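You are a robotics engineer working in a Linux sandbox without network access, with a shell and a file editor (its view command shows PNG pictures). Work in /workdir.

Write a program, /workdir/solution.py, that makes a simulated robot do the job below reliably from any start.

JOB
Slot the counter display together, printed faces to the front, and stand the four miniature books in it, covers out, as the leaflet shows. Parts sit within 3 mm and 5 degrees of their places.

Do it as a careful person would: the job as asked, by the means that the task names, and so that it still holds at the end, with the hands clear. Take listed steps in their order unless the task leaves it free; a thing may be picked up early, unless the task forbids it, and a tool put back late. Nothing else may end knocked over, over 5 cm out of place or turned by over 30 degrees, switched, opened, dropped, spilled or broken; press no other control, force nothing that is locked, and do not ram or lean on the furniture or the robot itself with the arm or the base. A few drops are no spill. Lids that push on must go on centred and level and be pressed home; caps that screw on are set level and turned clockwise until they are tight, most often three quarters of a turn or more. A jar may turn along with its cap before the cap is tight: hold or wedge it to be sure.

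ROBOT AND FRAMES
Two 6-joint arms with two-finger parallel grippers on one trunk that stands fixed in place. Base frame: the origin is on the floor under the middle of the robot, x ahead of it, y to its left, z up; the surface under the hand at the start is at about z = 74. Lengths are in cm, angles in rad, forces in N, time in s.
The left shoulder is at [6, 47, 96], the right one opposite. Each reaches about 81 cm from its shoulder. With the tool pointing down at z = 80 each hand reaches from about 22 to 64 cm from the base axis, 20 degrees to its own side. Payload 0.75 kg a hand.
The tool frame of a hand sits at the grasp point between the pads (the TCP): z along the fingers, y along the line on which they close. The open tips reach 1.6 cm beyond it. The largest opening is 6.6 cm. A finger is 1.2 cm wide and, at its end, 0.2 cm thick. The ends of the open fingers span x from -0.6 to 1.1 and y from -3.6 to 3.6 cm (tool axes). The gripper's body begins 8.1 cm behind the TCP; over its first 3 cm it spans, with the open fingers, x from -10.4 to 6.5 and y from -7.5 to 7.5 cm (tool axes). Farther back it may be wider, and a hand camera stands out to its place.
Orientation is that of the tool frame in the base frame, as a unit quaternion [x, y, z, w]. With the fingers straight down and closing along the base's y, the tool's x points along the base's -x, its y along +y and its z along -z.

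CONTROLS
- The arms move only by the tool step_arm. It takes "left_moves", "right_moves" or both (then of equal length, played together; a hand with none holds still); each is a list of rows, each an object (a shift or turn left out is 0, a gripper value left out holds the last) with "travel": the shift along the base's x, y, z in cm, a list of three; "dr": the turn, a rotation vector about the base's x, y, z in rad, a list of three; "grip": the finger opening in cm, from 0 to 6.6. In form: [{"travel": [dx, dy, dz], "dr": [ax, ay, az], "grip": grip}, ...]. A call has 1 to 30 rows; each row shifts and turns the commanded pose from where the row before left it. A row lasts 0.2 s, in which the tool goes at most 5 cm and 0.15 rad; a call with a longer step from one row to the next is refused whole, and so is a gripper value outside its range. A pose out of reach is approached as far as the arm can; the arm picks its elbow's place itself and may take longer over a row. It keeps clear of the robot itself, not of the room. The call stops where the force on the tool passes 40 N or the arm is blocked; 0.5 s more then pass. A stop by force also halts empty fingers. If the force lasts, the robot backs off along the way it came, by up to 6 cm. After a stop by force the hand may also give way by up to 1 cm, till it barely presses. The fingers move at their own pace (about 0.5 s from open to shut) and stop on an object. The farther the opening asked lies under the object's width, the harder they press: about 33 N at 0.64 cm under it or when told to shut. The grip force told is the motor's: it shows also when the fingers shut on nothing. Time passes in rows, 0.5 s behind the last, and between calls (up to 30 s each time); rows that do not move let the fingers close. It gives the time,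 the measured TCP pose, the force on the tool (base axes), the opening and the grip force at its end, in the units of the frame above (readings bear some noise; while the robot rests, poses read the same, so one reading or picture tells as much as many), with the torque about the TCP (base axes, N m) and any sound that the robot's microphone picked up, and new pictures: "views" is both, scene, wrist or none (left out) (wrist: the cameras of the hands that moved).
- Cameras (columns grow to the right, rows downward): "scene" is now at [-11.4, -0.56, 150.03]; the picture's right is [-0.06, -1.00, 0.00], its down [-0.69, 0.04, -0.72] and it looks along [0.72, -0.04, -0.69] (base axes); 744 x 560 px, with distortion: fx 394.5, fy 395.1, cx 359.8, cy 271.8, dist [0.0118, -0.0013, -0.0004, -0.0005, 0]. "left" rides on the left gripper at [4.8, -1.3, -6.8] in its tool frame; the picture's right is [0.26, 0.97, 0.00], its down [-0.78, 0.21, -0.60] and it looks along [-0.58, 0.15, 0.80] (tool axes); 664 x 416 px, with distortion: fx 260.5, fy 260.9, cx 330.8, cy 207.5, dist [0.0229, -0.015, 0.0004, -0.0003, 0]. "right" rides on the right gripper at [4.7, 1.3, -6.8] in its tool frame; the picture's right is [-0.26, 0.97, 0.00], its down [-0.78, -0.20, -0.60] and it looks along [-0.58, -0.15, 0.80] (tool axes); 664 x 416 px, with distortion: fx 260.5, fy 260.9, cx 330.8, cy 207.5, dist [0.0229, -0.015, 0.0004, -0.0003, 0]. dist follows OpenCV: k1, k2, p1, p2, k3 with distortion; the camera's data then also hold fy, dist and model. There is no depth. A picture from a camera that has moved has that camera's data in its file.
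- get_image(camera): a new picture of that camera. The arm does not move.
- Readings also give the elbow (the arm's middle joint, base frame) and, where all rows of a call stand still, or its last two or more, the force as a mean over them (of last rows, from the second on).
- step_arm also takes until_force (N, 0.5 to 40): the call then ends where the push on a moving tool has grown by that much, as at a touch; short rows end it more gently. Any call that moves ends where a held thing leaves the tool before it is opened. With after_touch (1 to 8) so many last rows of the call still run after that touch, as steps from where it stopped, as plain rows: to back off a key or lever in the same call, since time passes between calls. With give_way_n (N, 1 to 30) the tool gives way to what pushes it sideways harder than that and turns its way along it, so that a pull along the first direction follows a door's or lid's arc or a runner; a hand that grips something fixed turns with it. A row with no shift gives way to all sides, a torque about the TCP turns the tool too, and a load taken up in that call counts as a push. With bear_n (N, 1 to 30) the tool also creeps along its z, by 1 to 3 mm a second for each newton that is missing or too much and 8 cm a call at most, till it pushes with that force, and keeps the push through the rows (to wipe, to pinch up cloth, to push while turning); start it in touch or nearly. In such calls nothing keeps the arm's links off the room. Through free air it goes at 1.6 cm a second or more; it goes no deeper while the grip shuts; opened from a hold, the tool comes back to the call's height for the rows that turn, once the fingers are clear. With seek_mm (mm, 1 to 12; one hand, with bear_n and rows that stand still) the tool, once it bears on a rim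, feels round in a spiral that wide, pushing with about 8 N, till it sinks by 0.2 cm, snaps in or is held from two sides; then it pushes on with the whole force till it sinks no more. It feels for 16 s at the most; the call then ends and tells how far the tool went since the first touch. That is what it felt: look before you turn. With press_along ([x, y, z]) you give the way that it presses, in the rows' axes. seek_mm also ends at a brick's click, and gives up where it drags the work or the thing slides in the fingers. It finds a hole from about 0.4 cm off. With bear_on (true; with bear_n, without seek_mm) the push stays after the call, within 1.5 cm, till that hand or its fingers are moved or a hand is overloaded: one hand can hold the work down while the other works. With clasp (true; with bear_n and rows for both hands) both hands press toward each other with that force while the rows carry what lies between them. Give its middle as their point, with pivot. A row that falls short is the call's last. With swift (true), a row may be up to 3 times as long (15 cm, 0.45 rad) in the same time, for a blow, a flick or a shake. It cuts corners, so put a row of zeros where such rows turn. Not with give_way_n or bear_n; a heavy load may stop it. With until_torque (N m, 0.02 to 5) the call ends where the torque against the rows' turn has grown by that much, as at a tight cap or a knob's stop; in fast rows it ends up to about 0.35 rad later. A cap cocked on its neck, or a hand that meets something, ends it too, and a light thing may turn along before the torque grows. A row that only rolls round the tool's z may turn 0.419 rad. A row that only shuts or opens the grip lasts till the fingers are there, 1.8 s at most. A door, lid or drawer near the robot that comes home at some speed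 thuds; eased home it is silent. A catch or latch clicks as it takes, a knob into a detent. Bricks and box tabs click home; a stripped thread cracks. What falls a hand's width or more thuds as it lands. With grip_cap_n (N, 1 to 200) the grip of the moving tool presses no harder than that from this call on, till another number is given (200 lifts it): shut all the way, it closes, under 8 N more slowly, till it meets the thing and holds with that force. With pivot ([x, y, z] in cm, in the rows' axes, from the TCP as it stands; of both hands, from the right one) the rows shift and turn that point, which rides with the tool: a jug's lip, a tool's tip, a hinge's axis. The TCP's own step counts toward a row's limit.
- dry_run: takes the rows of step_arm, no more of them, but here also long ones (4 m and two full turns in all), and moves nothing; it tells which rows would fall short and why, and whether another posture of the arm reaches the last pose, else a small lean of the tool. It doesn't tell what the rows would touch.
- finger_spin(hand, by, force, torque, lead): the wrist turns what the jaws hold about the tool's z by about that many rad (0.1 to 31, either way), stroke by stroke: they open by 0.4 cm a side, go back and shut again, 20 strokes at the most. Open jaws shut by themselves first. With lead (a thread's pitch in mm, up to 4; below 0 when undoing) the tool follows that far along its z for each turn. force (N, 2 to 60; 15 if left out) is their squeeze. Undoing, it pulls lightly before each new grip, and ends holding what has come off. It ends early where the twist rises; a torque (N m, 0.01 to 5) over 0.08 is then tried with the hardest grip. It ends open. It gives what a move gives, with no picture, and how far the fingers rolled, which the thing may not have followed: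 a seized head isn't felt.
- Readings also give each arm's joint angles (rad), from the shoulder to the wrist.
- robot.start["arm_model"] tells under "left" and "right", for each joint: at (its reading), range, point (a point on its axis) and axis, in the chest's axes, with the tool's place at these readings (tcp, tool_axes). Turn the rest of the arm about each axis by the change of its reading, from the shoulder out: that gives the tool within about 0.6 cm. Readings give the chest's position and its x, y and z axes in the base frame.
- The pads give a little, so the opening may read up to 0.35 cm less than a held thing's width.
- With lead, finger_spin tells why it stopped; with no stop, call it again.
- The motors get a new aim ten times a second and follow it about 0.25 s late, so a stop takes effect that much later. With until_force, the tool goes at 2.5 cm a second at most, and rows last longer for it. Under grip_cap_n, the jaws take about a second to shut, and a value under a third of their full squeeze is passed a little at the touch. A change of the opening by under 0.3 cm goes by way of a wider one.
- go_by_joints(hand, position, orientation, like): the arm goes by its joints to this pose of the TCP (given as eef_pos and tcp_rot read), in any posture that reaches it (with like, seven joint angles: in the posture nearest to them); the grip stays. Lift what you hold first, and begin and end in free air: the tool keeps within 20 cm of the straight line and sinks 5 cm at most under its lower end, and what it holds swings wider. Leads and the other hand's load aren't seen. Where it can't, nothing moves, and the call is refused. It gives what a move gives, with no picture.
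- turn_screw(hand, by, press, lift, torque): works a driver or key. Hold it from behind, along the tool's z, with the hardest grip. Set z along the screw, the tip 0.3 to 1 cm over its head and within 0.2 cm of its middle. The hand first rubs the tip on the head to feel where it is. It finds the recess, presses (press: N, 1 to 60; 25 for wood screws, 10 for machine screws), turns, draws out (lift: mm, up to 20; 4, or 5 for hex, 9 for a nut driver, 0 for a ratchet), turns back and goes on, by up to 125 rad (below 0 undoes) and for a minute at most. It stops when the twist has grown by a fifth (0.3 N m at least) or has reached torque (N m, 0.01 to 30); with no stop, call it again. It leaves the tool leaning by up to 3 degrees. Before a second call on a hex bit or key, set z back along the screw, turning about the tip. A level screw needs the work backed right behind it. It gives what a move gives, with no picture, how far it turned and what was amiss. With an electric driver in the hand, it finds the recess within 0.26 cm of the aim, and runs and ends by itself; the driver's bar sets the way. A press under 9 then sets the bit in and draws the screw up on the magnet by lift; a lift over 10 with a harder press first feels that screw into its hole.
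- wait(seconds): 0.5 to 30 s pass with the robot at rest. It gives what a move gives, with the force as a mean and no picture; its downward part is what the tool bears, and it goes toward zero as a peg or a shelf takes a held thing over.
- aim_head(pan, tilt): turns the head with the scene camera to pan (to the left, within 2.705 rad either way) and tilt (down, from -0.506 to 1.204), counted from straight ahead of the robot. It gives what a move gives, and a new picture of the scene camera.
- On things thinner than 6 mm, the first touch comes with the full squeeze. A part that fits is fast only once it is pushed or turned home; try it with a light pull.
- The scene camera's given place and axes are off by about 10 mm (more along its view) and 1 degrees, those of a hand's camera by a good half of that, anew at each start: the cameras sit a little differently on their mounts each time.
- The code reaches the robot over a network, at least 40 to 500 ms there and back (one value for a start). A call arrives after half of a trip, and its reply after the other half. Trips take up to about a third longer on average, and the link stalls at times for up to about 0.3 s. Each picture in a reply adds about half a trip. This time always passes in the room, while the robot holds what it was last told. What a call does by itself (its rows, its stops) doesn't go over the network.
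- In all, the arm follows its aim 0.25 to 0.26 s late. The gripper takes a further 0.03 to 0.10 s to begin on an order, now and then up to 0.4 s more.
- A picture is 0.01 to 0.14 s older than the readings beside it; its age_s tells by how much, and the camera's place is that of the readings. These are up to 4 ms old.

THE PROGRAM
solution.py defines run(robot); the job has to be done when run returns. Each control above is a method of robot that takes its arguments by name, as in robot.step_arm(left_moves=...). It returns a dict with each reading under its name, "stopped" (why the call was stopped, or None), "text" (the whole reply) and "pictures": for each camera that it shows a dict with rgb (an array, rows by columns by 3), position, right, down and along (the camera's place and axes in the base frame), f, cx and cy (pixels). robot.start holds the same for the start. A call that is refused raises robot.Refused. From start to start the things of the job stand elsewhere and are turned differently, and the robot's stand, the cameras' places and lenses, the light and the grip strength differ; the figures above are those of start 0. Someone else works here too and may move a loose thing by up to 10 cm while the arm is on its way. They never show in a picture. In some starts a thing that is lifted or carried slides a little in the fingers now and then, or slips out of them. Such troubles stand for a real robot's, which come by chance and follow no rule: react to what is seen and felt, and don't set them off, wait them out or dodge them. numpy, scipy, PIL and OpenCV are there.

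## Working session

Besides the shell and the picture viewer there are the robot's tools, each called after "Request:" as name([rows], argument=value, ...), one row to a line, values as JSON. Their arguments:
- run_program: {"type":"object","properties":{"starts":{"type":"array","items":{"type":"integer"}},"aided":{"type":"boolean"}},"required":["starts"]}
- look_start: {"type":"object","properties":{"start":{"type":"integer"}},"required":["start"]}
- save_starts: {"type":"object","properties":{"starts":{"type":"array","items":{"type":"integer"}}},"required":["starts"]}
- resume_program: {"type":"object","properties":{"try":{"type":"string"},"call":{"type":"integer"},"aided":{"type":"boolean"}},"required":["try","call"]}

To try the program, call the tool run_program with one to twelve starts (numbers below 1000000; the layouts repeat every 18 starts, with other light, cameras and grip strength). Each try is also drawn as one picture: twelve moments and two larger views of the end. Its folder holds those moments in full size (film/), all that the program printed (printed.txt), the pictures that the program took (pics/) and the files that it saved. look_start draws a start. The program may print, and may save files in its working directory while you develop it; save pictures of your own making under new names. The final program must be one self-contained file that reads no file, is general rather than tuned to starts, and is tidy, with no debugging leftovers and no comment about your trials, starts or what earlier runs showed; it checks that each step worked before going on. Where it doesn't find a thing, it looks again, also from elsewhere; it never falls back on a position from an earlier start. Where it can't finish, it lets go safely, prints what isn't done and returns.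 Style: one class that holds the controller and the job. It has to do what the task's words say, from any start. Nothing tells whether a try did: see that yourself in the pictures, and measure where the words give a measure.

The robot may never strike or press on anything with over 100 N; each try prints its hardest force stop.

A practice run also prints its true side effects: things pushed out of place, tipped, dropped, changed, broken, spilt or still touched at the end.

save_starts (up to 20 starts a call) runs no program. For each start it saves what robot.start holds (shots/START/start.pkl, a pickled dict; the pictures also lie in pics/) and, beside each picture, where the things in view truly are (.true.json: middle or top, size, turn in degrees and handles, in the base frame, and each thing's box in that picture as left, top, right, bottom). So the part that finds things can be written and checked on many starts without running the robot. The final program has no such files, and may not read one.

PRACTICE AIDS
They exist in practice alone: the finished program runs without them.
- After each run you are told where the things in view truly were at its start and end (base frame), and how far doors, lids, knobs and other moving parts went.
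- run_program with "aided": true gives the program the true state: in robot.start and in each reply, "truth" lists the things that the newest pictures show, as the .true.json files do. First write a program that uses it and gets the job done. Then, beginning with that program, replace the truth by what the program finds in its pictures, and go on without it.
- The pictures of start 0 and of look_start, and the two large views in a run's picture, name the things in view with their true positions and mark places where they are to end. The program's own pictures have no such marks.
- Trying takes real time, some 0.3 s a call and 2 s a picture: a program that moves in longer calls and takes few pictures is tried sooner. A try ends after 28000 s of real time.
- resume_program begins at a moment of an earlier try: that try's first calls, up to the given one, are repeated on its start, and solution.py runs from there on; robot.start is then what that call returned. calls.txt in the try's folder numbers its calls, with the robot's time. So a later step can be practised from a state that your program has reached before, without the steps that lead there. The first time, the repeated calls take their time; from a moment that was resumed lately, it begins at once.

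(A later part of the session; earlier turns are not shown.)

```bash
cd /workdir; cat src/b_vision.py src/c_fit.py
```

```text
# ---------------------------------------------------------------- pictures

def develop(picture):
    """A picture with its lens data, and its colours in the terms of PAINTS."""
    rgb = picture["rgb"].astype(np.float32)
    logs = np.log(rgb + 4)
    mix = np.array([[1 / 3, 1 / 3, 1 / 3], [1, -1, 0], [-0.5, -0.5, 1]], np.float32)
    colours = cv2.transform(logs, mix)
    few = cv2.blur(colours, (5, 5))[2::5, 2::5].reshape(-1, 3)
    bright = few[few[:, 0] > np.percentile(few[:, 0], 55)]
    white = np.zeros(3)
    for reach in (0.2, 0.12, 0.07, 0.05):
        grey = bright[np.hypot(*(bright - white)[:, 1:].T) < reach]
        if len(grey) > 30:
            white = np.array([np.percentile(grey[:, 0], 65), *np.median(grey[:, 1:], 0)])
    return Record(rgb=rgb, colours=colours - white.astype(np.float32), size=np.array(rgb.shape[1::-1]),
                  focal=np.array([picture["f"], picture.get("fy", picture["f"])]),
                  centre=np.array([picture["cx"], picture["cy"]]),
                  dist=np.array(picture.get("dist", np.zeros(5)), float), maps={})


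def camera_pose(picture):
    pose = np.eye(4)
    axes = np.array([picture["right"], picture["down"], picture["along"]], float).T
    pose[:3, :3] = Rotation.from_matrix(axes).as_matrix()
    pose[:3, 3] = picture["position"]
    return pose


def project(view, points):
    """The pixels of points that are given in the camera's axes."""
    flat = points[..., :2] / np.maximum(points[..., 2:], 0.05)
    x, y = flat[..., 0], flat[..., 1]
    square = np.minimum(x * x + y * y, 3.0)
    k1, k2, p1, p2 = view.dist[:4]
    bent = flat * (1 + square * (k1 + k2 * square))[..., None]
    bent[..., 0] += 2 * p1 * np.clip(x * y, -2, 2) + p2 * (square + 2 * np.minimum(x * x, 3))
    bent[..., 1] += 2 * p2 * np.clip(x * y, -2, 2) + p1 * (square + 2 * np.minimum(y * y, 3))
    return bent * view.focal + view.centre


def within(view, pixels, margin):
    return np.all((pixels > margin) & (pixels < view.size - 1 - margin), axis=-1)


def lookup(image, pixels):
    pixels = pixels.astype(np.float32)
    return cv2.remap(image, pixels[..., 0], pixels[..., 1], cv2.INTER_LINEAR, borderMode=cv2.BORDER_REPLICATE)


def hull_mask(view, hulls):
    """Where convex things, given by their corners in the camera's axes, show."""
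    mask = np.zeros(view.size[::-1], np.uint8)
    steps = np.linspace(0, 1, 9)[:, None, None, None]
    for hull in hulls:
        if hull[:, 2].min() < 1:
            hull = (hull[:, None] * steps + hull[None] * (1 - steps)).reshape(-1, 3)
        hull = hull[hull[:, 2] > 0.4]
        if len(hull) > 2:
            outline = cv2.convexHull(np.round(project(view, hull)).astype(np.int32))
            cv2.fillConvexPoly(mask, outline, 1)
    return mask


def cast(bodies, camera, rays):
    """The depth and the expected colour of what rays (x, y, 1) meet first.

    bodies are pairs of a shape and its pose in the camera's axes."""
    up = camera[2, :3]
    slope = rays @ up
    depth = np.where(slope < -1e-3, (TABLE_Z - camera[2, 3]) / np.minimum(slope, -1e-3), 1e4)
    spot = camera[:2, 3] + depth[:, None] * (rays @ camera[:2, :3].T)
    on_table = (spot[:, 0] > 24) & (spot[:, 0] < 90) & (np.abs(spot[:, 1]) < 70)
    colour = np.where(on_table[:, None], PAINTS["table"], PAINTS["room"])
    for shape, pose in bodies:
        quads, normals = carry(pose, shape.quads), shape.normals @ pose[:3, :3].T
        offsets = np.einsum("fi,fi->f", quads[:, 0], normals)
        facing = np.flatnonzero((offsets < 0) & (quads[..., 2].max(1) > 0))
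        chosen = np.arange(len(rays))
        if len(facing) and quads[..., 2].min() > 0.1:
            flat = (quads[..., :2] / quads[..., 2:]).reshape(-1, 2)
            chosen = np.flatnonzero(np.all((rays[:, :2] >= flat.min(0)) & (rays[:, :2] <= flat.max(0)), 1))
        if not len(facing) or not len(chosen):
            continue
        quads = quads[facing]
        walls = np.cross(np.roll(quads, -1, 1), quads).transpose(1, 2, 0)
        ray, face = np.nonzero((rays[chosen] @ walls).min(0) >= 0)
        ray, face = chosen[ray], facing[face]
        far = offsets[face] / np.minimum(np.einsum("ni,ni->n", rays[ray], normals[face]), -1e-9)
        order = np.argsort(-far)
        order = order[far[order] < depth[ray[order]]]
        ray, face = ray[order], face[order]
        depth[ray] = far[order]
        colour[ray] = shape.paints[face]
        colour[ray, 0] -= SHADE * (1 - np.maximum(normals[face] @ up, -0.3))
    return depth, colour


def image_normals(view, points, ways):
    """The normals of edges in the picture, and their pixels for each cm."""
    run = (ways[:, :2] - points[:, :2] / points[:, 2:] * ways[:, 2:]) / points[:, 2:] * view.focal[0]
    pace = np.linalg.norm(run, axis=1) + 1e-6
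    return np.c_[run[:, 1], -run[:, 0]] / pace[:, None], pace


def visible_edges(view, camera, bodies, wanted, pitch):
    """Points on the edges of the wanted bodies that the camera should see.

    They lie about pitch pixels apart and come with the colours that are to be
    expected before and behind the edge."""
    found = []
    for number, name in enumerate(wanted):
        shape, pose = bodies[name]
        points = carry(pose, shape.points)
        normal, pace = image_normals(view, points, shape.ways @ pose[:3, :3].T)
        stride = 2 ** np.clip(np.round(np.log2(pitch / (pace * SPACING))), 0, np.where(shape.printed, 2, 6))
        legible = (pace > 2.5 * view.aside) & (pose[:3, 1] @ pose[:3, 3] > 0)
        keep = ((shape.order % stride == 0) & (legible | ~shape.printed) & (points[:, 2] > 2)
                & within(view, project(view, points), 3))
        found.append([column[keep] for column in (np.full(len(keep), name), shape.line + 1000 * number,
                                                  points, normal, shape.printed)])
    name, line, points, normal, printed = columns = [np.concatenate(column) for column in zip(*found)]
    if len(name):
        keep = lookup(view.hidden, project(view, points)[:, None])[:, 0] == 0
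        keep &= cast(bodies.values(), camera, points / points[:, 2:])[0] > points[:, 2] - 0.03
        name, line, points, normal, printed = (column[keep] for column in columns)
    rays, beside = points / points[:, 2:], np.c_[normal, np.zeros(len(name))] * view.aside / view.focal[0]
    before, behind = np.split(cast(bodies.values(), camera, np.vstack([rays - beside, rays + beside]))[1], 2)
    for owner in np.unique(name[printed]):
        dots = printed & (name == owner)
        behind[dots], before[dots] = (tone(paint, 0) for paint in bodies[owner][0].dot_paints)
    keep = np.linalg.norm((behind - before) * [LIGHT, 1, 1], axis=1) > 0.08
    return Record(name=name[keep], line=line[keep], points=points[keep], normal=normal[keep],
                  before=before[keep], behind=behind[keep])


def edge_scores(view, edges, pixels):
    """How well the picture shows each expected edge at pixels along its normal."""
    weights = np.array([LIGHT, 1, 1], np.float32)
    along_edge = edges.normal[:, None, ::-1] * [1.0, -1.0]
    line = sum(lookup(view.colours, pixels + step * along_edge) for step in (-1, 0, 1)) / 3 * weights
    line = cv2.blur(line, (3, 1))
    before, behind = line[:, :-8], line[:, 8:]
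    want_before, want_behind = ((side * weights).astype(np.float32)[:, None] for side in (edges.before, edges.behind))
    want, rise = want_behind - want_before, behind - before
    size = np.linalg.norm(want, axis=2)
    along = np.maximum((rise * want).sum(2) / size, 0)
    agree = along / (np.linalg.norm(rise, axis=2) + 0.01)
    misfit = (((before - want_before) ** 2).sum(2) + ((behind - want_behind) ** 2).sum(2)) / (0.1 + 0.25 * size) ** 2
    score = np.tanh(along / (0.05 + 0.3 * size)) * agree ** 2 / (1 + (misfit / 3) ** 2)
    return score * (lookup(view.hidden, pixels[:, 4:-4]) == 0)


def finger_edges(view, tool, hand):
    """Points on the outline of the camera's own fingers, with outward normals."""
    points, ways, inner, line = finger_shape(view.gap)
    points = carry(tool, points)
    normal, _ = image_normals(view, points, ways @ tool[:3, :3].T)
    outward = project(view, points) - project(view, carry(tool, inner))
    normal *= np.sign((outward * normal).sum(1))[:, None]
    return Record(name=np.full(len(points), hand), line=line, points=points, normal=normal)


def finger_scores(view, edges, pixels):
    """How well a black finger ends at pixels along each normal."""
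    line = cv2.blur(lookup(view.colours, pixels), (3, 1))
    before, behind = line[:, :-8], line[:, 8:]
    black = (before[..., 0] < -0.9) & (np.linalg.norm(before[..., 1:], axis=2) < 0.3)
    return black * np.tanh(np.maximum(behind[..., 0] - np.maximum(before[..., 0], -1.7), 0) / 0.6)


def edge_peaks(view, pixels, steps, score):
    """The places where the colour changes most steeply, with their scores."""
    raw = cv2.blur(lookup(view.rgb, pixels), (3, 1))
    steep = np.linalg.norm(raw[:, 5:-3] - raw[:, 3:-5], axis=2)
    left, middle, right = steep[:, :-2], steep[:, 1:-1], steep[:, 2:]
    fine = 0.5 * (left - right) / np.minimum(left - 2 * middle + right, -1e-3)
    places = steps[1:-1] + (steps[1] - steps[0]) * np.clip(fine, -0.5, 0.5)
    worth = score[:, 1:-1] * (middle > left) * (middle >= right) * middle / (middle + 2)
    best = np.argsort(-worth, axis=1)[:, :4]
    return np.take_along_axis(places, best, 1), np.take_along_axis(worth, best, 1)


def edge_pull(view, camera, points, normal):
    """Pixels along the normal for each cm that points move along the base's axes."""
    sideways = normal * view.focal / points[:, 2:]
    inward = -(sideways * points[:, :2]).sum(1) / points[:, 2]
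    return np.c_[sideways, inward] @ camera[:3, :3].T


# ---------------------------------------------------------------- fitting

def frame(pose, parent=None, shape=None):
    return Record(pose=pose, parent=parent, shape=shape)


def lineage(frames, name):
    return [] if name is None else [name] + lineage(frames, frames[name].parent)


def placed(frames, name):
    """The pose of a frame in the base's axes."""
    return np.eye(4) if name is None else placed(frames, frames[name].parent) @ frames[name].pose


def attach(frames, name, parent):
    frames[name].pose = inverse(placed(frames, parent)) @ placed(frames, name)
    frames[name].parent = parent


def slopes_of(frames, view, edges, free):
    """Pixels that each edge point moves along its normal with the free frames."""
    camera = placed(frames, view.camera)
    pull, spots = edge_pull(view, camera, edges.points, edges.normal), carry(camera, edges.points)
    names, owner = np.unique(edges.name, return_inverse=True)
    slopes = [np.zeros((len(pull), 0))]
    for name in free:
        pose = placed(frames, name)
        moved = np.array([name in lineage(frames, other) for other in names], float)[owner]
        moved -= name in lineage(frames, view.camera)
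        slopes += [part @ pose[:3, :3] * moved[:, None] for part in (pull, np.cross(spots - pose[:3, 3], pull))]
    return np.hstack(slopes)


def measure(frames, view, wanted, free, doubt, pitch):
    """Looks for the edges of the wanted things in one picture.

    doubt is a square root of the covariance of the free frames.  Where a hand
    is what is wanted, it is the outline of the camera's own fingers."""
    camera = placed(frames, view.camera)
    if wanted[0] in HANDS:
        edges, scores = finger_edges(view, inverse(frames[view.camera].pose), wanted[0]), finger_scores
    else:
        bodies = {name: (part.shape, inverse(camera) @ placed(frames, name)) for name, part in frames.items() if part.shape}
        edges, scores = visible_edges(view, camera, bodies, wanted, pitch), edge_scores
    if not len(edges.name):
        return None
    slopes = slopes_of(frames, view, edges, free)
    reach = np.clip(2.5 * np.percentile(np.linalg.norm(slopes @ doubt, axis=1), 90) + 3, 4, 80)
    steps = np.arange(-np.ceil(3 * reach / view.aside) - 4, np.ceil(3 * reach / view.aside) + 5) * view.aside / 3
    pixels = project(view, edges.points)[:, None] + steps[:, None] * edges.normal[:, None]
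    score = scores(view, edges, pixels) * within(view, pixels[:, 4:-4], 1)
    places, worth = edge_peaks(view, pixels, steps[4:-4], score)
    _, line, count = np.unique(edges.line, return_inverse=True, return_counts=True)
    return Record(name=edges.name, slopes=slopes, steps=steps[4:-4], score=score, places=places,
                  worth=worth, weight=1 / np.sqrt(1 + count[line] / 4), edges=edges, view=view)


def rough_step(sights, step, offset, doubt, random):
    """Adds to a step, within doubt, what puts most edge points on edges, by ever narrower sampling."""
    rows = [np.abs(sight.slopes @ doubt).max(1) > 0.1 for sight in sights]
    parts = [(sight.slopes[chosen], sight.score[chosen].astype(np.float32), sight.weight[chosen], sight.steps)
             for sight, chosen in zip(sights, rows) if chosen.any()]
    if not parts:
        return step
    _, sizes, modes = np.linalg.svd(np.vstack([part[0] for part in parts]) @ doubt, full_matrices=False)
    modes = modes[sizes / np.sqrt(sum(map(np.sum, rows))) > 0.25]
    if not len(modes):
        return step
    doubt = doubt @ modes.T

    def merit(draws, root):
        total = -0.5 * ((draws + offset @ modes.T) ** 2).sum(1)
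        for slopes, score, weight, steps in parts:
            stride = steps[1] - steps[0]
            blur = np.clip(0.3 * np.median(np.linalg.norm(slopes @ doubt @ root, axis=1)), 0.7, 5) / stride
            wide = cv2.GaussianBlur(cv2.dilate(score, np.ones((1, 2 * int(blur) + 1))), (6 * int(blur) + 3, 1), blur)
            columns = ((slopes @ doubt @ draws.T + (slopes @ step - steps[0])[:, None]) / stride).astype(np.float32)
            lines = np.repeat(np.arange(len(score), dtype=np.float32)[:, None], len(draws), 1)
            total += weight @ cv2.remap(wide, columns, lines, cv2.INTER_LINEAR)
        return total

    ends = [np.zeros(len(modes))]
    for width in (1.4, 0.9, 0.4):
        mean, root = ends[0], np.eye(len(modes)) * width
        for _ in range(3 + len(modes)):
            draws = mean + random.standard_normal((40 + 50 * len(modes), len(modes))) @ root.T
            draws[0] = mean
            best = draws[np.argsort(-merit(draws, root))[:6 + 3 * len(modes)]]
            mean = best[:len(best) // 2].mean(0)
            root = np.linalg.cholesky(0.8 * np.cov(best.T).reshape(len(modes), -1) + 0.2 * root @ root.T)
        ends.append(mean)
    return step + doubt @ ends[np.argmax(merit(np.array(ends), 0 * root))]


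def fine_step(sights, offset, sigma, widths):
    """The least-squares step onto the nearest edges, and its covariance."""
    slopes, places, worth, weight = (np.concatenate([getattr(sight, key) for sight in sights])
                                     for key in ("slopes", "places", "worth", "weight"))
    slopes = slopes * sigma
    step = np.zeros(len(sigma))
    for width in widths:
        share = worth * np.exp(-0.5 * ((places - (slopes @ step)[:, None]) / width) ** 2)
        share /= share.sum(1, keepdims=True) + 0.08
        trust = (share * worth).sum(1) * weight ** 2 / (0.6 * width) ** 2
        aim = (share * places).sum(1) / (share.sum(1) + 1e-9)
        normal = slopes.T @ (slopes * trust[:, None]) + np.eye(len(sigma))
        step = np.linalg.solve(normal, slopes.T @ (trust * aim) - offset)
    return step * sigma, np.linalg.inv(normal) * np.outer(sigma, sigma)


def fit(frames, views, wanted, free, rough=(1.0, 0.4), pitch=7):
    """Moves the free frames till the wanted things lie on their edges in the pictures.

    free gives each frame's standard deviations about its own axes.  The result
    tells for each thing how many edge points should show, and what share does."""
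    sigma = np.concatenate([np.maximum(free[name], 1e-6) for name in free])
    first = {name: frames[name].pose for name in free}
    moved, covariance = np.zeros(len(sigma)), np.diag(sigma ** 2)
    random = np.random.default_rng(0)
    stages = list(rough) + [(2.0, 1.6, 1.3, 1.1), (1.2, 1.0, 0.8, 0.8), (0.8, 0.7, 0.7)]
    for stage in stages:
        doubt = np.diag(sigma) * (stage if np.isscalar(stage) else 0)
        sights = [measure(frames, view, wanted, free, doubt, pitch * (1.5 if np.isscalar(stage) else 1)) for view in views]
        sights = [sight for sight in sights if sight]
        if not sights:
            return Record(count=dict.fromkeys(wanted, 0), share=dict.fromkeys(wanted, 0.0), sigma=dict(free), sights=[])
        if np.isscalar(stage):
            step = np.zeros(len(sigma))
            for own in np.arange(len(sigma)).reshape(-1, 6):
                step = rough_step(sights, step, (moved / sigma)[own] * stage, doubt[:, own], random)
        else:
            step, covariance = fine_step(sights, moved / sigma, sigma, stage)
        moved += step
        for name, six in zip(free, moved.reshape(-1, 6)):
            frames[name].pose = first[name] @ twist(six)
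    name = np.concatenate([sight.name for sight in sights])
    found = np.concatenate([(sight.worth * (np.abs(sight.places - (sight.slopes @ step)[:, None]) < 1.3)).max(1)
                            for sight in sights])
    return Record(count={key: int((name == key).sum()) for key in wanted},
                  share={key: float(np.minimum(found[name == key] / 0.4, 1).sum() / max((name == key).sum(), 1)) for key in wanted},
                  sigma=dict(zip(free, np.sqrt(np.diag(covariance)).reshape(-1, 6))), sights=sights)
```

```bash
cd /workdir; cat src/d_arm.py src/e_search.py; cat harness.py; cat d2.py
```

```text
# ---------------------------------------------------------------- arms

MOTORS = [0, 1, 3, 4, 5, 6]


def forward(arm, angles):
    """The tool's poses, and the poses of the six links, for rows of joint angles."""
    angles = np.atleast_2d(angles)
    pose, links = np.eye(4), []
    for axis, point, angle in zip(arm.axes, arm.points, angles.T):
        step = np.tile(np.eye(4), (len(angle), 1, 1))
        step[:, :3, :3] = Rotation.from_rotvec(np.outer(angle, axis)).as_matrix()
        step[:, :3, 3] = point - step[:, :3, :3] @ point
        pose = pose @ step
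        links.append(pose)
    return pose @ arm.tool, links


def make_arm(model, chest):
    """The arm's geometry with all joints at zero."""
    axes = np.array(model["axis"], float)[MOTORS]
    tool = shift(*np.add(model["tcp"], chest))
    tool[:3, :3] = Rotation.from_matrix(np.transpose(model["tool_axes"])).as_matrix()
    arm = Record(axes=axes / np.linalg.norm(axes, axis=1, keepdims=True), tool=tool,
                 points=np.array(model["point"], float)[MOTORS] + chest)
    tools, links = forward(arm, -np.array(model["at"])[MOTORS])
    return Record(tool=tools[0], limits=np.array(model["range"])[MOTORS],
                  axes=np.array([link[0, :3, :3] @ axis for link, axis in zip(links, arm.axes)]),
                  points=np.array([carry(link[0], point) for link, point in zip(links, arm.points)]))


def backward(arm, poses):
    """Joint angles for poses of the tool, and how far (cm) they are from any limit."""
    poses = np.reshape(poses, (-1, 4, 4))
    shoulder, elbow, wrist = arm.points[[1, 2, 4]]
    ahead = np.append((wrist - shoulder)[:2], 0) / np.hypot(*(wrist - shoulder)[:2])
    left = np.cross([0, 0, 1], ahead)
    upper, fore = (complex(part @ ahead, part[2]) for part in (elbow - shoulder, wrist - elbow))
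    to = poses[:, :3] @ np.append(carry(inverse(arm.tool), wrist), 1) - shoulder
    far = np.linalg.norm(to, axis=1)
    bend = -np.arccos(np.clip((far ** 2 - abs(upper) ** 2 - abs(fore) ** 2) / (2 * abs(upper * fore)), -1, 1))
    rise = np.arcsin(to[:, 2] / far) - np.angle(abs(upper) + abs(fore) * np.exp(1j * bend))
    angles = np.zeros((len(poses), 6))
    angles[:, 0] = np.arctan2(to @ left, to @ ahead) * np.sign(arm.axes[0, 2])
    angles[:, 1] = (np.angle(upper) - rise) * np.sign(arm.axes[1] @ left)
    angles[:, 2] = (np.angle(fore / upper) - bend) * np.sign(arm.axes[2] @ left)
    basis = np.c_[np.cross(arm.axes[4], arm.axes[3]), arm.axes[4], arm.axes[3]]
    rest = basis.T @ forward(arm, angles)[1][2][:, :3, :3].transpose(0, 2, 1) @ poses[:, :3, :3] @ arm.tool[:3, :3].T @ basis
    angles[:, 3] = np.arctan2(rest[:, 1, 2], rest[:, 0, 2])
    angles[:, 4] = np.arccos(np.clip(rest[:, 2, 2], -1, 1))
    angles[:, 5] = np.arctan2(rest[:, 2, 1], -rest[:, 2, 0]) * np.sign(arm.axes[5] @ arm.axes[3])
    low = np.maximum(arm.limits[:, 0], [-9, -9, -9, -1.9, 0.2, -9])
    high = np.minimum(arm.limits[:, 1], [9, 9, 9, 1.9, 9, 9])
    room = 25 * np.minimum(angles - low, high - angles).min(1)
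    return angles, np.minimum(room, abs(upper) + abs(fore) - far)


def jacobian(arm, angles):
    """How the tool shifts and turns, in the base's axes, with each joint."""
    tools, links = forward(arm, angles)
    axes = np.array([link[0, :3, :3] @ axis for link, axis in zip(links, arm.axes)])
    points = np.array([carry(link[0], point) for link, point in zip(links, arm.points)])
    return np.vstack([np.cross(axes, tools[0, :3, 3] - points).T, axes.T])


def difference(pose, other):
    """The shift and turn, in the base's axes, that take the other pose to this one."""
    return np.concatenate([pose[:3, 3] - other[:3, 3], rotvec(pose[:3, :3] @ other[:3, :3].T)])


def displaced(poses, six):
    """Poses shifted, and turned about their own origins, in the base's axes."""
    poses = np.array(poses)
    poses[..., :3, :3] = twist(six)[:3, :3] @ poses[..., :3, :3]
    poses[..., :3, 3] += six[:3]
    return poses


def line(start, end, pace):
    """Poses along a straight line, its start left out, at most pace (cm) apart."""
    six = difference(end, start)
    count = int(max(np.linalg.norm(six[:3]), 25 * np.linalg.norm(six[3:])) / pace) + 1
    return np.array([displaced(start, six * (step + 1) / count) for step in range(count)])


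def limb_boxes(arm, angles):
    """Boxes, as pose and two corners, around the upper arm and the forearm."""
    links = forward(arm, angles)[1]
    boxes = []
    for link, start, end, thick in ((1, 1, 2, 5.0), (2, 2, 4, 3.5)):
        along = arm.points[end] - arm.points[start]
        length = np.linalg.norm(along)
        pose = shift(*arm.points[start])
        pose[:3, :3] = np.c_[along / length, arm.axes[1], np.cross(along / length, arm.axes[1])]
        boxes.append((links[link][0] @ pose, np.array([-3, -4, -thick]), np.array([length + 2, 4, thick])))
    return boxes


def box_corners(box):
    pose, low, high = box
    return carry(pose, corners(*zip(low, high)))


def box_distance(points, box):
    """How far points lie outside a box; below zero inside."""
    pose, low, high = box
    beyond = np.abs((points - carry(pose, (low + high) / 2)) @ pose[:3, :3]) - (high - low) / 2
    return np.linalg.norm(np.maximum(beyond, 0), axis=-1) + np.minimum(beyond.max(-1), 0)


def box_skin(low, high, pitch):
    """Points all over the faces of a box."""
    points = corners(*(np.linspace(a, b, int((b - a) / pitch) + 2) for a, b in zip(low, high)))
    return points[np.any(np.isclose(points, low) | np.isclose(points, high), axis=1)]


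# ---------------------------------------------------------------- searching

def likeness(colours, want):
    """From 0 to 1, how well colours go with an expected one."""
    slack = 0.035 + 0.22 * np.hypot(want[1], want[2])
    return np.exp(-0.5 * (((colours - want) / [0.5, slack, slack]) ** 2).sum(-1))


def paint_map(view, paint, up):
    """For each pixel, what speaks for or against a face with this paint."""
    if (paint, up) not in view.maps:
        alike = likeness(view.colours, np.array(paint) - [SHADE * (1 - up), 0, 0])
        bare = np.exp(-0.5 * (view.colours[..., 1:] ** 2).sum(2) / 0.035 ** 2)
        worth = 0.35 if paint == PAINTS["pages"] else 1.0
        score = worth * np.minimum(1.5 * alike, 1) - (1 - alike) * (0.2 + 0.8 * bare)
        view.maps[paint, up] = np.pad(np.where(view.hidden, 0, score), 1).astype(np.float32)
    return view.maps[paint, up]


def skin(pieces, count):
    """Points spread over shapes at their poses, with their normals and paints."""
    quads = np.vstack([carry(pose, shape.quads) for shape, pose in pieces])
    normals = np.vstack([shape.normals @ pose[:3, :3].T for shape, pose in pieces])
    paints = np.vstack([shape.paints for shape, _ in pieces])
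    areas = np.concatenate([shape.areas for shape, _ in pieces])
    face = np.searchsorted(np.cumsum(areas), (np.arange(count) + 0.5) / count * areas.sum())
    u, v = (np.outer([0.7549, 0.5698], np.arange(count)) % 1)[..., None]
    a, b, c, d = quads[face].transpose(1, 0, 2)
    return (a + u * (b - a)) * (1 - v) + (d + u * (c - d)) * v, normals[face], paints[face]


def colour_match(view, camera, surface, stance, spots):
    """How well a picture shows a surface's colours, in this stance, at each of the spots."""
    points, normals, paints = surface
    normals, back = normals @ stance[:3, :3].T, inverse(camera)
    kinds, kind = np.unique(np.c_[paints, normals[:, 2] > 0.6], axis=0, return_inverse=True)
    total = np.zeros(len(spots))
    for number, (*paint, up) in enumerate(kinds):
        chosen = (kind.ravel() == number) & (normals[:, 2] > -0.6)
        seen = (carry(back, spots)[:, None] + carry(stance, points[chosen]) @ camera[:3, :3]).astype(np.float32)
        weight = -np.einsum("spi,pi->sp", seen, normals[chosen] @ camera[:3, :3]) / np.linalg.norm(seen, axis=2)
        pixels = seen[..., :2] / np.maximum(seen[..., 2:], 0.1) * view.focal + view.centre + 1.5
        column, row = np.clip(pixels, 0, view.size + 1).astype(int).transpose(2, 0, 1)
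        total += (paint_map(view, tuple(paint), up)[row, column] * np.maximum(weight, 0)).sum(1)
    return 4 * total / len(points)


def search(frames, views, pieces, stances, xs, ys, height):
    """The best few places for a group of shapes, as matches and poses.

    Each of the stances is tried all over the ranges of x and y, raised by what
    the function height gives for the ground there."""
    surface = skin(pieces, 240 * min(len(pieces), 2))
    shape = pieces[0][0]
    pitch = min(1.2, np.sort(shape.high - shape.low)[1] / 8)

    def matches(spots, stances):
        spots[:, 2] = height(spots)
        return np.array([sum(colour_match(view, placed(frames, view.camera), surface, stance, spots) for view in views)
                         for stance in stances]) / len(views)

    spots = corners(np.arange(*xs, 3 * pitch), np.arange(*ys, 3 * pitch), [0])
    spots = spots[np.argsort(-matches(spots, stances[::max(1, len(stances) // 4)]).max(0))[:16]]
    spots = (spots[:, None] + corners([-pitch, 0, pitch], [-pitch, 0, pitch], [0])).reshape(-1, 3)
    match = matches(spots, stances)
    best = []
    for stance, spot in zip(*np.unravel_index(np.argsort(-match, axis=None)[:400], match.shape)):
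        pose = shift(*spots[spot]) @ stances[stance]
        box = carry(pose, corners(*zip(shape.low, shape.high)))
        if len(best) < 4 and all(np.linalg.norm(box[:, None] - other, axis=2).min(1).max() > 2 * pitch for *_, other in best):
            best.append((match[stance, spot], pose, box))
    return [entry[:2] for entry in best]


def facing_vote(frames, view, name):
    """Above zero where a thing's marks show it as it is, below where it is half a turn off."""
    camera = placed(frames, view.camera)
    bodies = {key: (part.shape, inverse(camera) @ placed(frames, key)) for key, part in frames.items() if part.shape}
    spots, normal, *paints = frames[name].shape.marks
    vote = 0.0
    for sign, pose in ((1, bodies[name][1]), (-1, bodies[name][1] @ turn(z=180))):
        points = carry(pose, spots)
        pixels = project(view, points)
        open_by = -(pose[:3, :3] @ normal) @ points.T / (points ** 2).sum(1) * view.focal[0]
        shown = (within(view, pixels, 3) & (points[:, 2] > 2) & (open_by > 1.2)
                 & (lookup(view.hidden, pixels[:, None])[:, 0] == 0))
        if shown.any():
            points, pixels = points[shown], pixels[shown]
            clear = cast(bodies.values(), camera, points / points[:, 2:])[0] > points[:, 2] - 0.1
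            colours = lookup(view.colours, pixels[:, None])[:, 0]
            first, second = (np.linalg.norm((colours - tone(paint, 0)) * [LIGHT, 1, 1], axis=1) for paint in paints)
            leaning = (second - first) / (first + second)
            vote += sign * (leaning * clear * np.minimum(open_by[shown] / 3, 2)).sum() / len(spots)
    return vote
import pickle, glob, time, copy, os, traceback
np.set_printoptions(precision=2, suppress=True, linewidth=200)
NAMES={'display plinth':'plinth','front lip':'lip','middle panel':'middle','back panel':'back','card step':'step','header sign':'header','side panel holder':'side holder','cross panel holder':'cross holder'}
REC=open('rec.pkl','wb')
def pack(r):
    r=dict(r); r['pictures']={c:dict(p,rgb=cv2.imencode('.png',p['rgb'])[1]) for c,p in (r.get('pictures') or {}).items()}
    return r
class Tap:
    def __init__(s,robot): s.r=robot; s.start=robot.start; s.Refused=robot.Refused; s.n=0; s.last=robot.start; s.truth=[]; pickle.dump(('start',{},pack(robot.start)),REC)
    def __getattr__(s,k):
        f=getattr(s.r,k)
        def g(**kw):
            r=f(**kw); s.n+=1
            if 'left_joint angles' in r: s.last=r
            else: s.pic=r
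            pickle.dump((k,kw,pack(r)),REC); REC.flush()
            if r.get('truth'): s.truth=r['truth']
            return r
        return g
LOG=open('log.txt','w')
def log(*a):
    print(*a,file=LOG); LOG.flush()
class Dev(Assembler):
    def __init__(s,robot):
        s.shots=0
        tap=Tap(robot)
        if robot.start['time']>0:
            for f in sorted(glob.glob('/workdir/runs/*/ck_*.pkl'),reverse=True):
                if f.endswith('_%.1f.pkl'%robot.start['time']):
                    d=pickle.load(open(f,'rb'))
                    if np.allclose(d['_ang'],robot.start['left_joint angles']+robot.start['right_joint angles'],atol=.004): break
            else: raise Exception('no checkpoint')
            print('resumed',f)
            s.__dict__.update(d); s.robot=tap; tap.n=d['_n']; s.shapes=make_shapes()
            for k,p in s.frames.items():
                if p.shape: p.shape=s.shapes[k]
        else: super().__init__(tap)
    def say(s,*a): log('[%d %.0fs]'%(s.robot.n,s.robot.last['time']),*a)
    def lite(s): return {k:frame(p.pose.copy(),p.parent,bool(p.shape)) for k,p in s.frames.items()}
    def checkpoint(s,tag):
        d={k:v for k,v in s.__dict__.items() if k not in('robot','shapes')}
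        d['frames']=s.lite(); d['_n']=s.robot.n; d['_ang']=s.robot.last['left_joint angles']+s.robot.last['right_joint angles']
        pickle.dump(d,open('ck_%03d_%s_%.1f.pkl'%(s.robot.n,tag.replace(' ','-'),s.robot.last['time']),'wb'))
        s.say('== checkpoint',tag)
    def truth_of(s,name):
        c=[t for t in s.robot.truth if NAMES.get(t['name'],t['name'].split()[0])==name or (name in SIDES and t['name']=='side panel')]
        if not c: return None
        mid=s.pose(name)@shift(z=s.shapes[name].high[2]/2)
        return min(c,key=lambda t:np.linalg.norm(t['centre']-mid[:3,3]))
    def error(s,name,ref=None):
        t=s.truth_of(name)
        if not t: return '-'
        mid=s.pose(name)@shift(z=s.shapes[name].high[2]/2)
        e=mid[:3,3]-t['centre']; a=wrap(yaw_of(mid)-t['yaw']-(90 if name in SIDES+BOOKS else 0))
        return '%s %.1f'%(e,a)
    def look(s,*c):
        views=super().look(*c)
        for v in views: v.call=s.robot.n
        return views
    def refit(s,views,names,*a,**k):
        before=s.lite(); t=time.time()
        r=super().refit(views,names,*a,**k)
        s.shots+=1
        s.say('  fit#%d'%s.shots,'+'.join(v.camera.split()[0] for v in views),' '.join('%s %d/%.2f'%(n,r.count[n],r.share[n]) for i,n in enumerate(names) if i==0 or r.count[n]>=25 and r.share[n]<.5),
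              'moved',untwist(inverse(placed(before,names[0]))@s.pose(names[0]))*[1,1,1,1/DEG,1/DEG,1/DEG],'err',s.error(names[0]),'%.1fs'%(time.time()-t))
        V=[]
        for v in views:
            d={k:x for k,x in v.__dict__.items() if k not in('colours','maps','rgb','hidden')}
            d['png']=cv2.imencode('.png',v.rgb.astype('u1'))[1]; d['hid']=cv2.imencode('.png',v.hidden)[1]; V.append(d)
        pickle.dump(dict(views=V,before=before,after=s.lite(),names=names,args=(a,k),truth=s.robot.truth),open('fit_%03d.pkl'%s.shots,'wb'))
        return r
    def stock(s):
        for n in s.things(): s.say('   ',n,s.pose(n)[:3,3],round(yaw_of(s.pose(n))),'err',s.error(n),'vote %.2f'%s.votes[n] if n in s.votes else '')
    def settle(s,hand,pose,slack,*a,**k):
        n=s.robot.n; r=super().settle(hand,pose,slack,*a,**k)
        s.say('  settle',hand.name,r,s.robot.n-n,'calls, off',untwist(inverse(pose)@s.pose(hand.name))*[1,1,1,1/DEG,1/DEG,1/DEG]); return r
    def set_gap(s,hand,gap):
        super().set_gap(hand,gap); s.say('  gap',hand.name,gap,'->',hand.gap)
    def take(s,hand,name,g):
        s.say('TAKE',name,'cost %.1f tilt %.0f'%(g.cost,np.arccos(-g.taking[2,2])/DEG)); super().take(hand,name,g)
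    def drag(s,path):
        s.say('DRAG',s.pose('plinth')[:2,3],round(yaw_of(s.pose('plinth'))),'to',path[-1][:2,3]); super().drag(path)
    def true_offset(s,name):
        t,p=s.truth_of(name),s.truth_of('plinth')
        if not t or not p: return '-'
        P=shift(*p['centre'])@turn(z=p['yaw'])@shift(z=-1)
        c=carry(inverse(P@SEATS[name]),t['centre'])-[0,0,s.shapes[name].high[2]/2]
        return '%s yaw %.0f tilt %s'%(c,wrap(t['yaw']+(90 if name in SIDES+BOOKS else 0)-yaw_of(P@SEATS[name])),t['tilt'])
    def report(s,name,tag):
        o=inverse(s.seat(name))@s.pose(name); h=s.shapes[name].high[2]/2
        s.say(tag,name,'ends',*s.offsets(name),'rot',rotvec(o)/DEG,'mid',carry(o,[0,0,h])-[0,0,h],'true',s.true_offset(name),'F',s.robot.last[s.worker(name).name+'_force'])
    def line_up(s,hand,*a):
        super().line_up(hand,*a); s.report(hand.held,' LINED')
    def push(s,hand,offset):
        super().push(hand,offset); s.report(hand.held,' PUSHED to %.2f'%offset[2,3])
def run(robot):
    a=Dev(robot)
    try:
        a.survey(); a.checkpoint('survey')
        a.set_plinth(); a.stock(); a.checkpoint('plinth')
        for name in SIDES:
            hand=a.fetch(name); a.report(name,'over'); a.checkpoint('over '+name)
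            a.line_up(hand,shift(z=1.9),(0.12,0.07,0.2))
            a.push(hand,shift(z=0.7))
            if a.offsets(name)[:,2].max()>1.1: break
            a.push(hand,shift(z=-0.25)@turn(x=2.3 if name=='right side' else -2.3))
            a.let_go(hand,OPENINGS[name][1],'plinth'); a.done.append(name)
            a.inspect(name,*HANDS); a.report(name,'FREE'); a.checkpoint(name)
    except Exception as e: log(traceback.format_exc()); print(repr(e))
```

```bash
cd /workdir; ls runs runs/011_start0 | head -80; cat lg; ./lg 011_start0 | tail -42
```

```text
runs:
002_start1
003_start0
004_start15
005_start8
006_start15
006_start16
006_start9
007_start1
007_start2
007_start3
008_start0
008_start3
009_start0
009_start3
010_start0
010_start10
010_start13
010_start15
010_start2
010_start3
010_start5
010_start6
011_start0
011_start6
012_start0
012_start6

runs/011_start0:
calls.txt
ck_010_survey_12.8.pkl
ck_048_plinth_113.2.pkl
ck_065_over-left-side_160.6.pkl
ck_084_left-side_187.2.pkl
ck_101_over-right-side_232.3.pkl
film
film.png
fit_001.pkl
fit_002.pkl
fit_003.pkl
fit_004.pkl
fit_005.pkl
fit_006.pkl
fit_007.pkl
fit_008.pkl
fit_009.pkl
fit_010.pkl
fit_011.pkl
fit_012.pkl
fit_013.pkl
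fit_014.pkl
fit_015.pkl
fit_016.pkl
fit_017.pkl
fit_018.pkl
fit_019.pkl
fit_020.pkl
log.txt
pics
printed.txt
rec.pkl
solution.py
#!/bin/bash
# lg RUN [from-pattern] : compact log
sed -n "/${2:-.}/,\$p" runs/$1*/log.txt | grep -vE '^\[[0-9]+ [0-9]+s\]     |^  File|^    |^Traceback' | sed -e 's/  */ /g; s/\[ /[/g; s/ \]/]/g; s/\([ \[-]\)0\./\1./g; s/-\. /0 /g; s/ \. / 0 /g' | cut -c1-${W:-210}
[33 86s] DRAG [55.94 .59] 172 to [36. -5.]
[37 93s] fit#5 left+scene plinth 471/0.72 moved [. -.03 0 0 0 .11] err [.34 .12 .01] -.1 1.6s
[40 98s] fit#6 left+scene plinth 386/0.61 moved [. .02 0 . 0 -.12] err [.33 .1 .01] -.3 1.1s
[40 98s] settle left True 0 calls, off [.03 .03 0 -.09 -.12 .15]
[42 103s] gap left .0 -> 2.27
[45 111s] gap left 2.7 -> 2.66
[48 113s] fit#7 left+scene plinth 407/0.69 moved [-.63 .33 0 . 0 -.58] err [.18 .02 .] .4 1.3s
[48 113s] == checkpoint plinth
[49 122s] TAKE left side cost .8 tilt 20
[53 128s] fit#8 left+scene left side 142/0.71 moved [.1 .1 0 .25 0 .24] err [.23 .19 -.03] -.1 .8s
[56 131s] fit#9 left+scene left side 145/0.62 moved [0 -.03 0 -.12 0 .04] err [.23 .17 -.03] -.1 .8s
[57 134s] settle left True 1 calls, off [-.03 -.09 -.02 .15 -.12 .16]
[59 138s] gap left .0 -> .19
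[65 161s] fit#10 left+right left side 232/0.63 moved [-.05 .05 -.13 -.15 .03 .03] err [.33 0 -.02] .5 .9s
[65 161s] over left side ends [-.26 .06 2.82] [-.26 .03 2.72] rot [.16 .46 -.15] mid [-.19 .03 2.77] true [-.27 -.01 2.8] yaw 0 tilt 0 F [-1.5, .8, -.4]
[65 161s] == checkpoint over left side
[71 171s] settle left True 6 calls, off [. .01 -.01 -.09 -.06 .03]
[73 171s] fit#11 left+right left side 232/0.66 moved [-.03 -.02 .06 -.07 .16 .2] err [.25 -.05 -.03] .8 1.3s
[73 171s] LINED left side ends [-.01 .06 1.97] [-.01 .08 1.95] rot [.03 .1 .09] mid [. .06 1.96] true [-.06 .07 2.] yaw 0 tilt 0 F [.6, -.5, -1.7]
[76 176s] fit#12 left+right left side 208/0.71 lip 51/0.47 moved [-.08 -.11 -.08 -.18 .13 -.03] err [.33 -.02 .02] .8 .9s
[76 176s] PUSHED to .70 left side ends [. .01 .87] [. .01 .94] rot [-.25 -.33 .04] mid [-.04 .04 .9] true [-.13 -.01 .9] yaw 0 tilt 1 F [1.5, -1.0, 1.3]
[79 180s] fit#13 left+right left side 196/0.75 lip 52/0.50 moved [.03 .1 -.03 .3 -.03 -.04] err [.3 -.06 .] .5 .9s
[79 180s] PUSHED to -.25 left side ends [.01 .05 .26] [.01 .01 .33] rot [-1.88 -.31 -.21] mid [-.03 .28 .29] true [-.14 .28 .3] yaw 0 tilt 2 F [-1.4, .0, 1.7]
[81 185s] gap left 2.2 -> 2.18
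[84 187s] fit#14 left+right left side 309/0.73 moved [0 .01 -.19 2.19 .21 -.03] err [.3 -.03 .03] .4 .9s
[84 187s] FREE left side ends [-.06 .07 .01] [-.06 .02 .02] rot [.26 -.04 -.23] mid [-.06 .01 .02] true [-.13 -.01 .] yaw 0 tilt 0 F [4.4, -5.7, .1]
[84 187s] == checkpoint left side
[85 191s] TAKE right side cost 1.2 tilt 30
[89 197s] fit#15 left+scene right side 143/0.67 moved [.12 .08 .01 .04 -.03 -.29] err [.24 .28 -.01] -.0 .7s
[92 200s] fit#16 left+scene right side 142/0.68 moved [-.03 -.02 0 -.13 -.01 .05] err [.2 .28 -.] .0 .9s
[92 200s] settle left True 0 calls, off [.01 .09 .02 -.39 .13 -.09]
[94 206s] gap left .0 -> .15
[101 232s] fit#17 left+right right side 188/0.53 moved [-.1 .03 -.08 -.17 .61 .01] err [.39 .01 .09] .6 1.0s
[101 232s] over right side ends [.3 .2 3.23] [.3 .17 3.14] rot [-.12 .42 -.15] mid [.36 .2 3.18] true [.34 .08 3.1] yaw 0 tilt 0 F [-1.4, 4.5, .5]
[101 232s] == checkpoint over right side
[109 245s] settle left False 8 calls, off [-.14 .05 -.19 0 -.01 -.27]
[111 245s] fit#18 left+right right side 193/0.50 moved [.06 -.01 .01 .07 -.29 .23] err [.33 -.01 .05] .2 1.0s
[119 258s] settle left False 8 calls, off [.09 .13 .15 -.19 .25 .22]
[121 258s] fit#19 left+right right side 201/0.49 moved [. 0 . 0 . .] err [.36 .05 -.05] .6 1.0s
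[121 258s] fit#20 left+right right side 200/0.50 moved [. 0 . 0 . .] err [.36 .05 -.05] .6 1.1s
RuntimeError: the right side is not where it was
```

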